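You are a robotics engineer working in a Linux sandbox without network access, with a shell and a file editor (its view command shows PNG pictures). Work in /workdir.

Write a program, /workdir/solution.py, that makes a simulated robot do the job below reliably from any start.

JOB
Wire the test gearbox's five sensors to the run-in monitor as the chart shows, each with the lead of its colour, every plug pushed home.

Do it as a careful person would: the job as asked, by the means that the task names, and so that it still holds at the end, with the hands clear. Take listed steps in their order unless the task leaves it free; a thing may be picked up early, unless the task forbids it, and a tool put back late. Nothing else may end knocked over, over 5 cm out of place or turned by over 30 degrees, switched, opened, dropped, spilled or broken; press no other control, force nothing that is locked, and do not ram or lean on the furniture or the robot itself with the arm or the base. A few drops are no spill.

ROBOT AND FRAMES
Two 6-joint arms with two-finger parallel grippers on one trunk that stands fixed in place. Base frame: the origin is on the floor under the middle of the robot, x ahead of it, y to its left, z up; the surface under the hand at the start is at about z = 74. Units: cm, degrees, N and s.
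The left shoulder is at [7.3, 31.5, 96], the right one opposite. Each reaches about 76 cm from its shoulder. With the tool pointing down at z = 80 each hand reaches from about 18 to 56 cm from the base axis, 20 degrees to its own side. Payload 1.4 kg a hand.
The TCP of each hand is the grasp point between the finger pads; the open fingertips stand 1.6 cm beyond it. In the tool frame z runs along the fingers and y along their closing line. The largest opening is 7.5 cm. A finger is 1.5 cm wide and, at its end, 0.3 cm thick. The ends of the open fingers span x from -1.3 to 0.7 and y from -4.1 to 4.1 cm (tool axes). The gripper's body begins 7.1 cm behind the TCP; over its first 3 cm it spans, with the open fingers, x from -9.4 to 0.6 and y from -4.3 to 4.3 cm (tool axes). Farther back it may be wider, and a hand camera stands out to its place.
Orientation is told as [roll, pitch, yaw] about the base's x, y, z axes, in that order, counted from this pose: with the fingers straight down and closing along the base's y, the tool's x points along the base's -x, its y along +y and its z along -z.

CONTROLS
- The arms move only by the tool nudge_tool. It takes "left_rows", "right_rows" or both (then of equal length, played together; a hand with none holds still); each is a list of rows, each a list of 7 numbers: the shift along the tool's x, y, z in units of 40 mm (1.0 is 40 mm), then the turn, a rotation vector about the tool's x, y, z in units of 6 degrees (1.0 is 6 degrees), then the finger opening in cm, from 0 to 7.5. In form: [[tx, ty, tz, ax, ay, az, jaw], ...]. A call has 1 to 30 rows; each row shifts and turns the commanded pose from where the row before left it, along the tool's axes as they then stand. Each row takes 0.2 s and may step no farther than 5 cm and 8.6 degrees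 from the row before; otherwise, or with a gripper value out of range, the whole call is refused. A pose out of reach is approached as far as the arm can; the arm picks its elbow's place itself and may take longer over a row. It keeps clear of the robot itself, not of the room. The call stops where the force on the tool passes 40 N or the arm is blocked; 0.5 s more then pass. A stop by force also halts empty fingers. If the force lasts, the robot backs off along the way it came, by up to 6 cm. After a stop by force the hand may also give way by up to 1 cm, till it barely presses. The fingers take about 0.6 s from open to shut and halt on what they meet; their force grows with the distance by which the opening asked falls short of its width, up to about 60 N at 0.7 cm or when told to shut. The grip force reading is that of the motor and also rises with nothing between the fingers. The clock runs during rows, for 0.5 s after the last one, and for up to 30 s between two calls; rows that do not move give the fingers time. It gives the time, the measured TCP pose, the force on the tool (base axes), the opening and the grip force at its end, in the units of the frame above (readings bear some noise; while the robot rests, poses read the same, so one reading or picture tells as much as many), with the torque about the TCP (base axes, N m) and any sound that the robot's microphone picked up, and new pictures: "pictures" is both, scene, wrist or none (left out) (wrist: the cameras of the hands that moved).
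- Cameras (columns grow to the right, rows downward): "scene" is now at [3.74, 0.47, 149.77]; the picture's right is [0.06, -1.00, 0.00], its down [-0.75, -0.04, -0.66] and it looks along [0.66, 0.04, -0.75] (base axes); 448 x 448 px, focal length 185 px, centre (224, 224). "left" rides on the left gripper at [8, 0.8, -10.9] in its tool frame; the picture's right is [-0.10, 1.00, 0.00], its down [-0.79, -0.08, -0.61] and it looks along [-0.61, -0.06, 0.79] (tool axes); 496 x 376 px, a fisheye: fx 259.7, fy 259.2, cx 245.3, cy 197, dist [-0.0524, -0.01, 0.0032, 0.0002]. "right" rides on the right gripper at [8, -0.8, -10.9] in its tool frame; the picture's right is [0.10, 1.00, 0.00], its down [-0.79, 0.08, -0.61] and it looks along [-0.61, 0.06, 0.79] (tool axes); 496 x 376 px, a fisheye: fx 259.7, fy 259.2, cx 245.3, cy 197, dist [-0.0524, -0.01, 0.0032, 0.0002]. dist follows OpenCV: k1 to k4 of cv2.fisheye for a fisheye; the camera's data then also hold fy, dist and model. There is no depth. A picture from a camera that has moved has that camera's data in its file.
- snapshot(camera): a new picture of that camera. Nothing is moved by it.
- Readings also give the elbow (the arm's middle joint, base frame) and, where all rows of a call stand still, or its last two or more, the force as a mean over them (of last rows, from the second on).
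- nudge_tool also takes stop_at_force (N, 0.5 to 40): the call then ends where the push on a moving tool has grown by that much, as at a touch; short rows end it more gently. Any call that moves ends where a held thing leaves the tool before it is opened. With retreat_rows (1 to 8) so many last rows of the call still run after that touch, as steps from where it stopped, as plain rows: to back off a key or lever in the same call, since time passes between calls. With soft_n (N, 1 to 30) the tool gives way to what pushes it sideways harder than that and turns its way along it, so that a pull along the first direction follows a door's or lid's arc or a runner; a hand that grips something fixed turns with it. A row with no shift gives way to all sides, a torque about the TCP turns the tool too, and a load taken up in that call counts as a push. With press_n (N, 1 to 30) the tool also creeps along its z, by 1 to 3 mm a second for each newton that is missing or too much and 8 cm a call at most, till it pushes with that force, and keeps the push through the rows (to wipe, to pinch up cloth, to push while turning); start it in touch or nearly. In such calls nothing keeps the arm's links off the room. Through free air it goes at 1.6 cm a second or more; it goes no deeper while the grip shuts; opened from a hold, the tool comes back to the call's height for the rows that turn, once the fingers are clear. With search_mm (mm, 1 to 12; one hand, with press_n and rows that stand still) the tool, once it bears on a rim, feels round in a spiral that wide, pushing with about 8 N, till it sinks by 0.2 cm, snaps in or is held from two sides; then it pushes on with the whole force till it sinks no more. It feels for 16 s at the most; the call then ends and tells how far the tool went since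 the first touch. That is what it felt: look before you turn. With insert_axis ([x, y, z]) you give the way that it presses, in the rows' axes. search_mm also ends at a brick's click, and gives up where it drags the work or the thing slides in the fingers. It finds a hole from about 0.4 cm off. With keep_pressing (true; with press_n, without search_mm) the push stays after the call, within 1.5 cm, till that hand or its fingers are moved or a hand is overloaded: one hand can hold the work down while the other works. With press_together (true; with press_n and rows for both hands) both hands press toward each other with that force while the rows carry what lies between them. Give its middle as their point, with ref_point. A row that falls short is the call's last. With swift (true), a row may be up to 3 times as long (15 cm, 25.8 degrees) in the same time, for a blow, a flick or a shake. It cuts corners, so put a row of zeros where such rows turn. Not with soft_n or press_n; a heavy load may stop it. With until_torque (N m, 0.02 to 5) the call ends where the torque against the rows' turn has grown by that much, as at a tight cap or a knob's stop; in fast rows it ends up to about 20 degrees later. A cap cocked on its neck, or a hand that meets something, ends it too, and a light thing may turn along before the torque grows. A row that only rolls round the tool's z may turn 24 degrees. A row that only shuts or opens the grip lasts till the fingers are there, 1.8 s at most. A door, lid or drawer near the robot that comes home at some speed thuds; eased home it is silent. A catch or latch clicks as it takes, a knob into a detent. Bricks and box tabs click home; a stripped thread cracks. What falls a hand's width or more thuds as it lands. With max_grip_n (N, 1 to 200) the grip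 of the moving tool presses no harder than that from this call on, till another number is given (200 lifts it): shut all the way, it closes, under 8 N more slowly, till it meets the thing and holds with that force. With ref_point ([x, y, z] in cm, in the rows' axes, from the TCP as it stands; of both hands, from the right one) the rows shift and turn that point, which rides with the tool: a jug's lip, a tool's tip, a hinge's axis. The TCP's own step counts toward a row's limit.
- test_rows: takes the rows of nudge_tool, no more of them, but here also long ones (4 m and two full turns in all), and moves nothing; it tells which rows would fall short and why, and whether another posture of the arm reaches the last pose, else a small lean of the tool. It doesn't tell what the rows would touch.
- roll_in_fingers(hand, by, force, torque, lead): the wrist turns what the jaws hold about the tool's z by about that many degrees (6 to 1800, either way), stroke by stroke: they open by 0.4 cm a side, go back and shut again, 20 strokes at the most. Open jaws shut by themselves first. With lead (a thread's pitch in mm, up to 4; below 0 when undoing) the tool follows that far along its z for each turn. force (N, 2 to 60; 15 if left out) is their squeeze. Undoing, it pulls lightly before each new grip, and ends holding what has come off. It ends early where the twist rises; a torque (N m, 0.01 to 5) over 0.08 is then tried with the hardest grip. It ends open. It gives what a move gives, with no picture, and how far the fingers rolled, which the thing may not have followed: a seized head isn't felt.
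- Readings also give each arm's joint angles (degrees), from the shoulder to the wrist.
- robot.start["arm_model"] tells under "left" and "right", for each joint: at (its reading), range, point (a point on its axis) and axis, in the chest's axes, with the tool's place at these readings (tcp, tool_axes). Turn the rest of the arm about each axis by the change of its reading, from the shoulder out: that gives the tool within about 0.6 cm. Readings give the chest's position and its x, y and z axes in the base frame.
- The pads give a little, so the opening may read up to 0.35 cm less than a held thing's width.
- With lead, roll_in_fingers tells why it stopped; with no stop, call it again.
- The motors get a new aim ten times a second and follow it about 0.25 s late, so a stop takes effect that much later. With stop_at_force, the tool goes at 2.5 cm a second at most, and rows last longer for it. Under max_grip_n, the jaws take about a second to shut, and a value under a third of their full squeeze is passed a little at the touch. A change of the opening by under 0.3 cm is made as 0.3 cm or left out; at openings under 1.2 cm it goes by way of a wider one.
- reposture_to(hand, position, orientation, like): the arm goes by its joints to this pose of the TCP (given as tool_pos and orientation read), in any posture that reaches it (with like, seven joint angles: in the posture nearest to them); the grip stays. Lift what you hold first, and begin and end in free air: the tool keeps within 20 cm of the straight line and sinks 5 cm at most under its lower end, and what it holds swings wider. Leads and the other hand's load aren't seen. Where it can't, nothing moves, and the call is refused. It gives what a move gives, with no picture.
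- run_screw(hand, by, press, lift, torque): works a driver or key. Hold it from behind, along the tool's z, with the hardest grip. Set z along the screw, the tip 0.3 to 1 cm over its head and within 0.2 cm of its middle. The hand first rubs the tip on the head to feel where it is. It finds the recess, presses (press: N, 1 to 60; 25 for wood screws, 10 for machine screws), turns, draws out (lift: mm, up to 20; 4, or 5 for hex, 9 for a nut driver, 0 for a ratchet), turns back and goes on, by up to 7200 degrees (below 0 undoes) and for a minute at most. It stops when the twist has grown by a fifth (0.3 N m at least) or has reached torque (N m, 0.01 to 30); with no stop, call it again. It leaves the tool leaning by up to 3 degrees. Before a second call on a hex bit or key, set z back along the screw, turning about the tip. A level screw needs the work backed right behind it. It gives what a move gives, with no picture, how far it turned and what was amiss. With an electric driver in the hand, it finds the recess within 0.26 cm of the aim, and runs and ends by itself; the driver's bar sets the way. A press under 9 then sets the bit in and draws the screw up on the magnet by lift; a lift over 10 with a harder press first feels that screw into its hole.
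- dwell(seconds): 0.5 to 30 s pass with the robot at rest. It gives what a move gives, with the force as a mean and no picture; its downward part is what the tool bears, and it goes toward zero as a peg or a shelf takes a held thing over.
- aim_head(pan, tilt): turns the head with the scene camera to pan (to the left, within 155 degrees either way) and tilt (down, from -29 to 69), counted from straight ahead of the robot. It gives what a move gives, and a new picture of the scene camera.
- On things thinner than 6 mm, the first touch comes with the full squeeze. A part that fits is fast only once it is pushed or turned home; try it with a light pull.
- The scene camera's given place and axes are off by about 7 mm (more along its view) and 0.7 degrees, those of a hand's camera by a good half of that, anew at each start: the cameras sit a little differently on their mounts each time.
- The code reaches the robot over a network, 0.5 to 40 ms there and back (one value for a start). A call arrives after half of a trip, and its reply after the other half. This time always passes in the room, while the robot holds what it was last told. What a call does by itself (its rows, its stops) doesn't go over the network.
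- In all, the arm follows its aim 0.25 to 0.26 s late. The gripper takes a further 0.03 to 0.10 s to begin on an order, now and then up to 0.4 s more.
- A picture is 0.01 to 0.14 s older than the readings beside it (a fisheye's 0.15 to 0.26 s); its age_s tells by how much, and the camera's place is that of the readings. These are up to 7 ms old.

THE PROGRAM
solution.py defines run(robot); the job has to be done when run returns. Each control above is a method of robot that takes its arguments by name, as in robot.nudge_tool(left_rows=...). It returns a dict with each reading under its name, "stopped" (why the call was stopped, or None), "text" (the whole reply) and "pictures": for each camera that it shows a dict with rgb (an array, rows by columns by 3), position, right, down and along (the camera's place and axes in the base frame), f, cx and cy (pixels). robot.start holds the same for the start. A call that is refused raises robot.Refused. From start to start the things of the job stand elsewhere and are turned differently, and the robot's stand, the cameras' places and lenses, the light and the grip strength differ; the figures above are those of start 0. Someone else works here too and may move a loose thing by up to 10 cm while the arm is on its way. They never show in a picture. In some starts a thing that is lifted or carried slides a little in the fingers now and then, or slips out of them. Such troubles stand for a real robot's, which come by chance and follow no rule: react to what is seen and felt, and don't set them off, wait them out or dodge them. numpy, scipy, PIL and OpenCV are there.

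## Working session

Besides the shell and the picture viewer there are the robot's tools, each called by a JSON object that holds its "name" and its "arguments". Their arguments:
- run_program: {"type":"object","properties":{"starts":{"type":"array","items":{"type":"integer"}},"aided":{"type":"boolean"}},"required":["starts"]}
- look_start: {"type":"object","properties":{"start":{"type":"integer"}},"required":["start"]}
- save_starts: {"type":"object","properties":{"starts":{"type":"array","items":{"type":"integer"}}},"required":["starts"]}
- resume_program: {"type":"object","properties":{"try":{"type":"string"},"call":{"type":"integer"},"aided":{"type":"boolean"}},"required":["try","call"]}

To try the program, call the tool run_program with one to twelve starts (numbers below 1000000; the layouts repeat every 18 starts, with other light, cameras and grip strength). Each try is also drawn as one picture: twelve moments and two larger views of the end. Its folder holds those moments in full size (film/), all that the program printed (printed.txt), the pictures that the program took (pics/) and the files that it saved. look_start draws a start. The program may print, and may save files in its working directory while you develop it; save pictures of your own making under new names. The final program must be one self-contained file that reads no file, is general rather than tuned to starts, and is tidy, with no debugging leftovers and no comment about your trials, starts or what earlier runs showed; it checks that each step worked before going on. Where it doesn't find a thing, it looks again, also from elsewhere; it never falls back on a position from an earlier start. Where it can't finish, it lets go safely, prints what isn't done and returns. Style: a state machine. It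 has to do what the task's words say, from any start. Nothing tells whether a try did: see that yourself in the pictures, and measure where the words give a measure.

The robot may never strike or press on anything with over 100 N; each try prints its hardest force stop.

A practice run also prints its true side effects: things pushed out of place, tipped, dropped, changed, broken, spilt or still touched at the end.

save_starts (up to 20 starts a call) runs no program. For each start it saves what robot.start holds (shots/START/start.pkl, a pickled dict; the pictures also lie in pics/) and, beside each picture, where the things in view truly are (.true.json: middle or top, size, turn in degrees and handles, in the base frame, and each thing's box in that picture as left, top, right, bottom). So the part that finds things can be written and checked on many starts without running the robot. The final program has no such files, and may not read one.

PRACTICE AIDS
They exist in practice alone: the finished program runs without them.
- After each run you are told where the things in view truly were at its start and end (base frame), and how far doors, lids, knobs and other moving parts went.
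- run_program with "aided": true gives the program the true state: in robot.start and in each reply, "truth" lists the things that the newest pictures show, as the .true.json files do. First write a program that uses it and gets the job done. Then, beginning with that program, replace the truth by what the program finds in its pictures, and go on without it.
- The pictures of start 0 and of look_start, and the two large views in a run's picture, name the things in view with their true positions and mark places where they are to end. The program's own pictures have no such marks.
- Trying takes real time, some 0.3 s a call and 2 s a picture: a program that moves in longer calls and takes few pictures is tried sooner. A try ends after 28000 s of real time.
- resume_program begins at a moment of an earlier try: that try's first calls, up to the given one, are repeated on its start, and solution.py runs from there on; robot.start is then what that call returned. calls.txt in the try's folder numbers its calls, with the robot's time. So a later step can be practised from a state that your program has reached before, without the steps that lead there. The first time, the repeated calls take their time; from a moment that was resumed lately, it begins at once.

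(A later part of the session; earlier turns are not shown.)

```bash
cd /workdir && wc -l src/*.py && cat src/g_job.py
```

```text
  184 src/a_geom.py
  357 src/b_arm.py
  132 src/c_stand.py
  227 src/d_plugs.py
  191 src/e_bench.py
  579 src/g_job.py
 1670 total


# ---------------------------------------------------------------- the job

MOUTH = PLUG_COLLAR - PLUG_TIP
PATIENCE = 14
PECKS = ((0.0, 0.0), (0.0, 0.0), (0.0, 0.25), (0.0, -0.25), (0.25, 0.0), (-0.25, 0.0), (0.0, 0.5), (0.0, -0.5))
PUSHES = (13.0, 17.0, 20.0, 23.0, 26.0)
JAWS = (2.9, 2.2, 3.7)


def spread(*deviations):
    return np.diag(np.square(deviations))


class Job:
    """A state machine: each state is a method that does one step, checks it and names the next state."""

    def __init__(self, robot):
        self.robot = robot
        self.calibration = Calibration()
        self.arms = []
        self.arms += [Arm(robot, hand, self.calibration, self.arms) for hand in HANDS]
        self.bench = Bench(self.calibration)
        self.chart = {}
        self.efforts = dict.fromkeys((*COLOURS, None), 0)
        self.tried = []
        self.colour = None
        self.socket = None
        self.placings = 0
        self.pushes = dict.fromkeys(range(10), 0)
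        self.snapped = set()
        self.inspected = set()
        self.state = "read_chart"

    def step(self):
        try:
            self.state = getattr(self, self.state)()
        except (Setback, self.robot.Refused) as trouble:
            print(f"{self.colour or 'setting up'}, {self.state}: {trouble}")
            self.efforts[self.colour] += 1
            self.state = "recover"

    def log(self, *words):
        pass

    # -- moving about

    def use(self, arm):
        """Make this arm the working one, with the other out of its way."""
        if arm is not self.arm:
            self.rest()
        self.arm = arm
        if arm.astray:
            arm.take_over(arm.reading)

    def travel(self, goal, jaw=None, step=4.0):
        """Take the hand to a pose by the lowest way that keeps clear of everything."""
        arm = self.arm

        def gap(angles):
            return min(self.bench.clearance(arm, angles), arm.platform_gap(angles) + 1.0)

        for height, back in ((10.0, 0.0), (10.0, 5.0), (16.0, 2.0), (20.0, 0.0), (26.0, 0.0), (26.0, 8.0), (7.0, 2.0)):
            ends = arm.tool(), goal
            vias = [shifted(pose, [-back, 0, max(0.0, BENCH_Z + height - pose[2, 3])]) for pose in ends]
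            vias = [via for via, end in zip(vias, ends) if separation(via, end)[0] > 1.0 and arm.reaches(via)]
            path = arm.route([*vias, goal], step)
            least = min(1.5, gap(arm.angles()) - 0.3, gap(path[-1]) - 0.3)
            if all(gap(angles) > least for angles in path):
                return arm.follow(path, jaw)
        raise Setback("no clear way for the hand")

    def rest(self):
        self.travel(self.arm.facing([28.0, self.arm.side * 44.0, BENCH_Z + 22.0], 20.0))

    def let_go(self, jaw=3.4):
        """Open the fingers and lift them clear."""
        arm = self.arm
        arm.release(jaw)
        tool = arm.tool()
        arm.move(shifted(tool, [0, 0, 2.5]), shifted(tool, [0, 0, 6.0]), step=2.0)

    def set_down(self, y, yaw):
        """Set the held plug down in front of the stand, as near to this y and yaw as there is room."""
        arm = self.arm
        y = arm.side * np.clip(arm.side * y, -16.0, 48.0)
        for shift, share in itertools.product((0.0, 6.0, 12.0), (1.0, 0.7, 0.4, 0.0)):
            place = np.array([self.bench.stand[0, 3] - 11.0, y + shift * np.sign(arm.side * 25.0 - y), BENCH_Z + 3.5])
            pose = arm.facing(place, self.tilt, share * np.clip(wrap(yaw - arm.bearing(place)), -70.0, 70.0))
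            if all(self.bench.room(arm, each, 30.0) > 0.5 for each in (pose, hover_pose(pose))):
                self.travel(pose, step=3.0)
                self.let_go(4.0)
                self.bench.loose[self.colour][1:] = [pose]
                self.log("set down")
                return
        raise Setback("no place to set the plug down")

    # -- keeping track of the leads

    def survey(self, x, y, colours):
        """Look down at a stretch of the bench; gives the plugs of these colours that are seen."""
        arm, place = self.arm, apply(self.bench.stand, [x, y, 0.0])
        poses = [watching(tool_pose(place, tilt), 30.0) for tilt in (10.0, 20.0)]
        poses += [watching(arm.facing(place, tilt), 26.0 + 0.2 * tilt) for tilt in (15.0, 25.0, 35.0, 45.0)]
        for pose in poses:
            if self.bench.room(arm, pose, 30.0) > 1.0:
                self.travel(pose, jaw=1.5)
                found = self.bench.note(Sight(arm.look()), colours)
                self.log("survey", x, y, found)
                return found
        return {colour: [] for colour in colours}

    def merge(self, colour, plugs):
        old = [p for p in self.bench.loose[colour] if all(separation(p, q)[0] > 2.6 for q in plugs)]
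        self.bench.loose[colour] = (plugs + old)[:2]

    def open_sockets(self, colour):
        return [socket for socket in self.chart[colour] if socket not in self.bench.filled]

    def seated_socket(self):
        return next(socket for socket in self.chart[self.colour] if socket in self.bench.filled)

    def wirers(self, sockets):
        """The arms that reach all of these sockets."""
        return [arm for arm in self.arms if all(self.bench.plan_roll(arm, socket) is not None for socket in sockets)]

    def nearest_wirer(self, socket):
        return min(self.wirers([socket]), key=lambda arm: -arm.side * (SOCKET_Y[socket] - 4.0))

    def errands(self, colour, carrier):
        """For a lead with both ends loose: who could take the second plug, with the socket for the first."""
        first, second = self.chart[colour]
        return [(taker, socket) for socket, other in ((first, second), (second, first))
                for taker in self.wirers([other]) if carrier in self.wirers([socket])]

    def failures(self, plug, *way):
        """How often taking this plug in this way has come to nothing."""
        return sum(separation(plug, old)[0] < 3.0 for old, old_way in self.tried if old_way == way)

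    def grip_options(self, wirers):
        """The ways to take a loose plug of the current lead, each with its cost first."""
        bench = self.bench
        for plug, arm, forward, tilt in itertools.product(bench.loose[self.colour], self.arms, (True, False),
                                                          (GRIP_TILT, FETCH_TILT)):
            mismatch = bench.plan_grip(arm, plug, forward, bend=32.0, tilt=tilt)
            if mismatch is not None:
                cost = abs(mismatch) / 12.0 + bench.clutter(self.colour, plug, 2.5, 2.0) + 2.0 * (arm is not self.arm)
                cost += max(0.0, 3.0 - bench.room(arm, grip_pose(plug, forward, mismatch, tilt))) / 2.0
                cost += 45.0 if tilt == FETCH_TILT else 10.0 * (not forward) + 20.0 * (arm not in wirers)
                yield cost + 7.0 * self.failures(plug, arm, forward, tilt), plug, arm, forward, tilt

    # -- at a socket

    def held_in_socket(self):
        """The held plug's pose in the frame of a plug that is home."""
        return inverse(self.bench.seated_pose(self.socket)) @ self.arm.tool() @ self.held

    def depth(self):
        """How far the held plug is beyond home."""
        return self.held_in_socket()[0, 3]

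    def stray(self):
        """How far the held plug's axis passes from the middle of the hole (y and z)."""
        plug = self.held_in_socket()
        return apply(plug, [min(PLUG_TIP, PLUG_COLLAR - plug[0, 3]), 0, 0])[1:]

    def in_line(self, depth, twist=0.0):
        """The tool's pose with the held plug in line with its socket."""
        return self.bench.seated_pose(self.socket, depth, self.roll + twist) @ inverse(self.held)

    def press(self, depths, forces=0.0, twists=0.0, aside=(0.0, 0.0)):
        """Go through these depths in line with the socket, or `aside` of it, pushing with these forces."""
        arm, path, loads = self.arm, [], []
        angles, axis = arm.angles(), self.bench.stand[:3, 0]
        for depth, force, twist, *offset in np.broadcast(depths, forces, twists, *np.transpose(aside)):
            angles = arm.chain.solve(shifted(self.in_line(depth, twist), [0, *offset]), angles, exact=False)
            path.append(angles)
            loads.append(arm.strain(angles, self.held[:3, 3], force * axis))
        arm.follow(path, loads=loads)

    def stroke(self, depth, aside):
        """Come forward to this depth with a short run-up; the joints repeat such a stroke closely."""
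        start = depth - 1.1
        back = np.linspace(self.depth(), start, int(abs(self.depth() - start) / 0.6) + 2)[1:]
        self.press([*back, *np.linspace(start, depth, 4)], aside=aside)

    def draw_back(self):
        """Draw the pin back from its socket; tells whether it came."""
        self.press(np.linspace(self.depth(), MOUTH - 2.0, 6), [0.0, -3.0, -3.0, -2.0, 0.0, 0.0])
        return self.depth() < MOUTH - 0.7

    def look_at_held(self, slide):
        """Correct the calibration by the open holes, and see how the plug sits in the fingers; gives the holes."""
        arm = self.arm
        view = arm.look()
        holes = register(arm, view, 1.0, 1, self.bench.empty_sockets())
        tool = arm.tool()
        plug, _, share = trace_plug(Sight(view), self.colour, tool @ self.held, spread(slide, 0.06, 0.3, 0.7, 7.0, 0.7))
        change = inverse(tool @ self.held) @ plug
        if share > 0.45:
            self.held = inverse(tool) @ plug
        self.log("held", holes, arm.width, share, change[:3, 3], rotvec(change[:3, :3])[1], self.depth() - MOUTH, self.stray())
        return holes

    def over_socket(self):
        self.roll = self.bench.plan_roll(self.arm, self.socket)
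        return shifted(self.bench.seated_pose(self.socket, 0.0, self.roll) @ inverse(HELD_FORWARD), [-2.0, 0, 8.0])

    def look_at_socket(self):
        """How far beyond home the plug in the current socket is, seen from above; raises if it is not there."""
        arm, bench, socket = self.arm, self.bench, self.socket
        view = arm.look()
        holes = register(arm, view, 1.0, 1, bench.empty_sockets())
        sight, doubt = Sight(view), 1.0 if holes else 2.5
        plug, _, share = trace_plug(sight, self.colour, bench.seated_pose(socket, -0.4, self.roll / 2),
                                    spread(0.8, 0.12 * doubt, 0.06 * doubt, 15.0, 1.0, 1.0))
        depth = (inverse(bench.seated_pose(socket)) @ plug)[0, 3]
        self.log("seat", socket, holes, depth, share, sight.cover(self.colour, plug))
        if share < 0.5 and sight.cover(self.colour, plug) < 0.5:
            del bench.filled[socket]
            self.snapped.discard(socket)
            bench.loose[self.colour].insert(0, bench.seated_pose(socket, -8.0))
            raise Setback("the plug is not in its socket")
        return depth

    def is_home(self, depth):
        """A plug is home if it looks so; one that was heard to snap in is given the benefit of the doubt."""
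        if any([arm.heard("pop") for arm in self.arms]):
            self.snapped.clear()
        return depth > (-0.8 if self.socket in self.snapped else -0.15 - 0.1 * self.pushes[self.socket])

    def grip_seated(self):
        """Take hold of the plug in the current socket."""
        self.use(self.nearest_wirer(self.socket))
        arm = self.arm
        self.held, self.forward, self.ready, self.tilt = HELD_FORWARD, True, True, GRIP_TILT
        self.travel(self.over_socket(), jaw=3.2)
        depth = self.look_at_socket()
        grip = self.in_line(depth)
        arm.move(shifted(grip, [-0.3, 0, 2.5]), grip, step=1.5)
        arm.settle(grip, slack=(0.2, 0.12, 0.12), lean=1.5, tries=3)
        self.held = between_fingers(arm.tool(), self.bench.seated_pose(self.socket, depth))
        if not arm.shut():
            raise Setback("the fingers did not get the plug")

    # -- states

    def read_chart(self):
        self.chart = {"yellow": (0, 7), "red": (1, 6), "blue": (2, 8), "green": (3, 5), "white": (4, 9)}
        self.calibration.values[-3:] = [48.5, 0, 0]
        for arm in self.arms:
            arm.take_over(tool_pose([33.0, arm.side * 38.0, 93.0], 20.0))
        return "calibrate"

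    def calibrate(self):
        for arm in self.arms:
            self.arm, seen = arm, 0
            for x, y, z, tilt, yaw in ((38, 16, 87, 55, 0), (40, 2, 84, 55, 0), (38, 20, 88, 55, -40),
                                       (36, 8, 88, 50, 20), (40, 26, 84, 55, 0)):
                arm.move(tool_pose([x, arm.side * y, z], tilt, arm.side * yaw))
                least = 7 if not seen and arm is self.arms[0] else 3
                seen += bool(register(arm, arm.look(), 1.0 if seen else 4.5, least))
            for y in (22.0, 12.0, 30.0):
                arm.move(tool_pose([34.0, arm.side * y, 84.0]))
                if register_fingers(arm, arm.look()):
                    break
            self.log("calibrated", arm.hand, seen, y, self.calibration.values[-3:])
            for y in ((36.0, 54.0) if arm.side > 0 else (-24.0, -42.0)):
                for colour, plugs in self.survey(-9.0, y, COLOURS).items():
                    self.merge(colour, plugs)
            self.rest()
        return "choose_lead"

    def choose_lead(self):
        """Next comes a lead that has to change hands, else the one with the best place to lay it out."""
        options = []
        for colour in COLOURS:
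            sockets, plugs = self.open_sockets(colour), self.bench.loose[colour]
            if sockets and self.efforts[colour] < PATIENCE:
                arm = min(self.wirers(sockets), key=lambda arm: -arm.side * sum(plug[1, 3] for plug in plugs))
                plan = self.bench.plan_laying(colour, arm, self.errands(colour, arm))
                passes = bool(plugs) and plugs[0][1, 3] * arm.side < -10.0
                options.append(((plan[0] if plan else 50.0) - 100.0 * passes + 20.0 * (not plugs)
                                + 200.0 * (self.efforts[colour] >= PATIENCE // 2), colour))
        if not options:
            return "inspect"
        self.colour, self.placings = min(options)[1], 0
        self.inspected.clear()
        self.log("lead", self.colour, options)
        return "find_plug"

    def find_plug(self):
        """Look for the lead's loose plugs, first where they should be, and choose one and a grip for it."""
        colour, bench = self.colour, self.bench
        sockets = self.open_sockets(colour)
        if not sockets or self.efforts[colour] >= PATIENCE:
            return "choose_lead"
        wirers = self.wirers(sockets)
        expected = [plug[:3, 3] for plug in bench.loose[colour]]
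        likely = [np.clip(bench.local(place)[:2], [-11.0, -46.0], [4.0, 56.0]) for place in expected]
        others = [(-10.0, y) for y in np.arange(-44.0, 53.0, 16.0)] + [(x, y) for x in (4.0, 16.0) for y in (50.0, -40.0)]
        middle = likely[0][1] if likely else SOCKET_Y[sockets[0]]
        bench.loose[colour], options = [], []
        for index, (x, y) in enumerate(likely + sorted(others, key=lambda place: abs(place[1] - middle) + 1.5 * place[0])):
            self.use(self.arm if y * self.arm.side > -14.0 else self.arms[self.arm.side > 0])
            self.merge(colour, self.survey(x, y, [colour])[colour])
            options = sorted(self.grip_options(wirers), key=lambda option: option[0])
            if len(bench.loose[colour]) >= len(sockets) or options and (options[0][0] < 18.0 or index + 1 >= len(likely)):
                break
        if options:
            _, self.plug, arm, self.forward, self.tilt = options[0]
            self.ready = self.forward and arm in wirers and self.tilt == GRIP_TILT
            partners = [plug[:3, 3] for plug in bench.loose[colour] if plug is not self.plug]
            partners += [place for place in expected if np.linalg.norm(place - self.plug[:3, 3]) > 3.0][-1:]
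            self.partner = (partners + [np.array([30.0, self.plug[1, 3], PLUG_Z])])[0]
            if len(sockets) == 2 or self.ready or self.placings < 2:
                self.use(arm)
                return "take_plug"
        if len(sockets) == 1:
            self.socket = self.seated_socket()
            self.efforts[colour] += 1
            return "unplug"
        self.efforts[colour] += PATIENCE // 2
        return "choose_lead"

    def take_plug(self):
        """Look at the plug from above and from between the fingers, and grip it."""
        arm, colour, plug, forward, tilt = self.arm, self.colour, self.plug, self.forward, self.tilt
        self.bench.loose[colour] = [plug, frame(self.partner)][:len(self.open_sockets(colour))]
        jaw = JAWS[self.failures(plug, arm, forward, tilt) % len(JAWS)]
        self.tried.append((plug, (arm, forward, tilt)))

        def plan():
            mismatch = self.bench.plan_grip(arm, plug, forward, 30.0, tilt=tilt)
            if mismatch is None:
                raise Setback("the plug cannot be gripped as it lies")
            return mismatch

        for _ in range(3):
            mismatch = plan()
            self.travel(hover_pose(grip_pose(plug, forward, mismatch, tilt)), jaw=jaw + 0.04 * abs(mismatch))
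            sight = Sight(arm.look())
            fit, _, seen = sight.plug_near(colour, plug[:3, 3], heading_of(plug) + np.arange(-24, 25, 12), 2.5)
            self.log("hover", seen, fit, mismatch, forward, tilt, arm.hand)
            distance, angle = separation(seen, plug)
            if fit < 0.42 or angle > 90.0:
                raise Setback("the plug does not lie as it was seen")
            plug = seen
            if distance < 1.5 and angle < 15.0:
                break
        ray = np.r_[apply(inverse(plug), sight.view.pose[:3, 3]), 0, 0, 0]
        doubt = spread(0.4, 0.3, 0.3, 4.0, 6.0, 5.0) + np.outer(ray, ray) / (ray @ ray)
        plug, doubt, share = trace_plug(sight, colour, plug, doubt)
        self.log("above", plug, np.degrees(np.arcsin(-plug[2, 0])), share)
        mismatch = plan()
        grip = grip_pose(plug, forward, mismatch, tilt)
        arm.move(shifted(grip, [0, 0, 3.0]), shifted(grip, [0, 0, 1.1]), jaw=jaw + 0.04 * abs(mismatch), step=1.5)
        closer, _, share = trace_plug(Sight(arm.look()), colour, plug, doubt + spread(0.15, 0.15, 0.15, 1.0, 1.0, 1.0))
        self.log("low", closer, np.degrees(np.arcsin(-closer[2, 0])), share)
        if share > 0.35:
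            plug = closer
        grip = grip_pose(plug, forward, mismatch, tilt)
        arm.move(grip)
        arm.settle(grip, slack=(0.22, 0.22, 0.14), lean=2.5, tries=2)
        self.held = between_fingers(arm.tool(), plug)
        self.log("gripping", arm.tool()[:3, 3] - grip[:3, 3], arm.force)
        if not arm.shut():
            raise Setback(f"the fingers shut to {arm.width} cm, so not on the plug alone")
        self.log("gripped", arm.width, forward, self.ready)
        self.tried.pop()
        self.misses = 0
        if tilt == FETCH_TILT:
            return "fetch"
        if len(self.open_sockets(colour)) == 2:
            return "lay_out"
        self.socket = self.open_sockets(colour)[0]
        return "aim" if self.ready else "put_down"

    def fetch(self):
        """Shift a plug that can only be gripped from above toward the open bench before the stand."""
        arm, bench = self.arm, self.bench
        self.efforts[self.colour] += 1
        tool = arm.tool()
        way = np.array([bench.stand[0, 3] - 10.0, arm.side * np.clip(arm.side * tool[1, 3], 0.0, 48.0), 0.0])
        way = (way - tool[:3, 3]) * [1, 1, 0]
        pose = shifted(tool, way * min(1.0, 7.0 / np.linalg.norm(way)) + [0, 0, 0.7])
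        arm.move(shifted(tool, [0, 0, 2.5]), shifted(pose, [0, 0, 2.0]), pose, step=1.5)
        bench.loose[self.colour][0] = arm.tool() @ self.held
        self.let_go()
        self.log("set down")
        return "find_plug"

    def lay_out(self):
        """Lift the lead till its other plug dangles, and lay that where it can be gripped forward."""
        arm, colour, forward, bench = self.arm, self.colour, self.forward, self.bench
        if self.ready:
            errands = self.errands(colour, arm)
        else:
            errands = [(taker, None) for taker in self.wirers(self.chart[colour])]
            self.efforts[colour] += 1
        plan = bench.plan_laying(colour, arm, errands)
        if plan is None:
            raise Setback("no place to lay the lead out")
        _, spot, self.socket = plan
        self.log("spot", spot, self.socket, plan[0])
        tool = arm.tool()
        x = np.clip(self.partner[0], 39.0, 46.0) if self.partner[0] > 31.0 else 28.0
        over = np.array([x, arm.side * np.clip(arm.side * self.partner[1], 2.0, 54.0), 0])
        while not arm.reaches(hang_pose(arm, over, forward)):
            over += 0.1 * (np.array([42.0, arm.side * 15.0, 0]) - over)
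        between = (over + tool[:3, 3]) / 2
        bench.loose[colour] = [frame(over), spot]
        bench.leads[colour][:] = 0.0
        self.travel(arm.facing([*between[:2], BENCH_Z + 36.0], 55.0))
        arm.move(hang_pose(arm, over, forward))
        self.log("hung")
        bench.loose[colour].reverse()
        arm.move(hang_pose(arm, apply(spot, [4.0, 0, 0]), forward), step=2.0)
        self.log("over spot")
        arm.move(*[hang_pose(arm, apply(spot, [-along, 0, 0]), forward, lower)
                   for along, lower in ((-3.0, 4.0), (2.0, 9.0), (9.0, 15.0), (21.0, 27.0))], step=2.5)
        self.log("laid")
        self.placings = 0
        if self.ready:
            del bench.loose[colour][1:]
            return "aim"
        way = np.sign(spot[1, 0])
        self.set_down(spot[1, 3] - way * (LEAD_SPAN + 1.0), way * 90.0 + 180.0 * forward)
        return "find_plug"

    def put_down(self):
        """Set the held plug down so that it can be gripped afresh."""
        arm, colour = self.arm, self.colour
        self.placings += 1
        self.efforts[colour] += 1
        sockets, plug = self.open_sockets(colour), None
        if len(sockets) == 1 and self.tilt == GRIP_TILT:
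            plug = self.bench.plan_placing(colour, arm, self.forward, self.wirers(sockets), self.seated_socket())
        self.log("placing", plug)
        if plug is None:
            self.set_down(arm.tool()[1, 3], 0.0)
            return "find_plug"
        pose = shifted(grip_pose(plug, self.forward), [0, 0, 0.5])
        self.travel(hover_pose(pose), step=3.0)
        arm.move(pose, step=2.0)
        self.bench.loose[colour] = [plug]
        self.let_go()
        self.log("set down")
        return "find_plug"

    def aim(self):
        """Bring the pin just below its socket, and see the hole and how the plug sits in the fingers."""
        arm = self.arm
        if self.misses >= len(PECKS):
            raise Setback("the pin does not find its hole")
        if not self.misses:
            self.roll = self.bench.plan_roll(arm, self.socket)
            self.travel(shifted(self.in_line(MOUTH - 4.0), [0, 0, -1.0]), step=3.0)
        for attempt in range(3):
            self.stroke(MOUTH - 2.2, (0.0, -1.0 - 0.5 * attempt))
            before = self.stray()
            holes = self.look_at_held(0.1 if self.misses else 0.4)
            if separation(self.held, HELD_FORWARD)[1] > 20.0 or not arm.reaches(self.in_line(0.0), self.in_line(MOUTH - 1.0)):
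                raise Setback("the plug sits askew in the fingers")
            if self.socket in holes and np.linalg.norm(self.stray() - before) < 0.7:
                break
        return "enter"

    def enter(self):
        """Rehearse the stroke short of the hole, allow for its error, and feel the pin in."""
        aside = np.array(PECKS[self.misses])
        self.misses += 1
        self.stroke(MOUTH - 0.9, aside)
        self.log("rehearsed", self.depth() - MOUTH, self.stray())
        aside = 2.0 * aside - self.stray()
        self.stroke(MOUTH + 0.2, aside)
        self.log("at mouth", self.depth() - MOUTH, self.stray(), self.arm.force)
        rows = np.arange(13)
        sway = np.interp(rows, [0, 1, 8, 10], [0.15, 0.3, 0.3, 0.0])[:, None] * np.c_[np.sin(rows), np.cos(rows)]
        self.press(MOUTH + np.interp(rows, [0, 8, 12], [0.4, 1.0, 1.8]), np.interp(rows, [5, 12], [0.0, 4.0]),
                   aside=aside + sway)
        self.log("entered", self.depth() - MOUTH, self.stray(), self.arm.force)
        unloaded = self.calibration.values, self.calibration.covariance, self.held
        holes = self.look_at_held(0.1)
        inside = self.depth() > MOUTH + 0.25 and np.linalg.norm(self.stray()) < (0.3 if holes else 0.5)
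        self.calibration.values, self.calibration.covariance, self.held = unloaded
        return "push" if inside or not self.draw_back() else "aim"

    def push(self):
        """Twist and push the plug, harder each time, till it snaps home."""
        arm, socket = self.arm, self.socket
        twists, last = [0.0, 3.0, 6.0, 0.0, -6.0, -6.0, 0.0, 5.0, 0.0, 0.0], 4.0
        arm.heard("snap")
        self.pushes[socket] += 1
        try:
            for force in PUSHES:
                share = np.minimum(np.arange(1, len(twists) + 1) / 5.0, 1.0)
                self.press(self.depth() * (1.0 - share), last + (force - last) * share, twists)
                self.log("pushed", force, self.depth(), self.stray(), arm.force, arm.sounds)
                last = force
                if arm.heard("snap"):
                    self.snapped.add(socket)
                    break
                if self.depth() < MOUTH + 0.9 and force > PUSHES[0] or np.linalg.norm(self.stray()) > 1.3:
                    if self.draw_back():
                        return "aim"
            self.press(min(self.depth(), 0.0), [last / 2, 0.0, 0.0])
        except Setback as trouble:
            print(f"{self.colour}, push: {trouble}")
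            if arm.heard("snap"):
                self.snapped.add(socket)
        return "check_seat"

    def check_seat(self):
        """Let go of the plug and see that it is home."""
        arm = self.arm
        arm.release()
        self.bench.filled[self.socket] = self.colour
        if not self.open_sockets(self.colour):
            self.bench.loose[self.colour] = []
        arm.move(shifted(arm.tool(), [-0.5, 0, 2.5]), self.over_socket(), step=2.0)
        self.use(arm)
        return "find_plug" if self.is_home(self.look_at_socket()) or self.pushes[self.socket] > 4 else "push_again"

    def push_again(self):
        self.grip_seated()
        self.misses = 1
        return "push"

    def unplug(self):
        """Draw the seated plug out again, to lay the lead out anew."""
        self.grip_seated()
        for force in PUSHES:
            rows = np.arange(12)
            self.press(np.interp(rows, [0, 11], [0.0, MOUTH - 2.0]), np.interp(rows, [0, 3, 6], [-5.0, -force, 0.0]))
            self.log("unplugged", self.depth())
            if self.depth() < MOUTH - 0.5:
                break
        else:
            self.arm.release()
            raise Setback("the plug does not come out")
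        self.arm.heard("pop")
        del self.bench.filled[self.socket]
        self.snapped.discard(self.socket)
        self.partner = ([plug[:3, 3] for plug in self.bench.loose[self.colour]] + [np.array([30.0, self.arm.tool()[1, 3], PLUG_Z])])[0]
        self.misses = self.pushes[self.socket] = 0
        return "lay_out"

    def recover(self):
        """After a setback: get the hand clear and its command in step, and take up the lead again."""
        arm = self.arm
        if self.efforts[self.colour] > 2 * PATIENCE or self.colour is None:
            return None
        if not arm.holding:
            arm.release(max(arm.jaw, 2.9))
        elif self.socket is not None and self.depth() > MOUTH - 1.0 and np.linalg.norm(self.stray()) < 2.0:
            if not self.draw_back():
                return "push"
        tool = arm.tool()
        rise = shifted(tool, [0, 0, max(0.5, BENCH_Z + 11.0 - tool[2, 3])])
        poses = [pose for pose in (shifted(rise, [-1.5, 0, 0]), rise, shifted(rise, [2.0, 0, 0])) if arm.reaches(pose)]
        if poses:
            arm.move(poses[0], step=3.0)
        self.use(arm)
        return "put_down" if arm.holding else "find_plug"

    def inspect(self):
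        """Look at every plug once more; one that is not home is taken up again."""
        for socket in sorted(set(self.bench.filled) - self.inspected)[::int(self.arm.side)]:
            self.socket, self.colour = socket, self.bench.filled[socket]
            self.inspected.add(socket)
            self.use(self.nearest_wirer(socket))
            self.travel(self.over_socket(), jaw=3.2)
            if not self.is_home(self.look_at_socket()) and self.pushes[socket] <= 4:
                return "push_again"
        self.rest()
        return None
```

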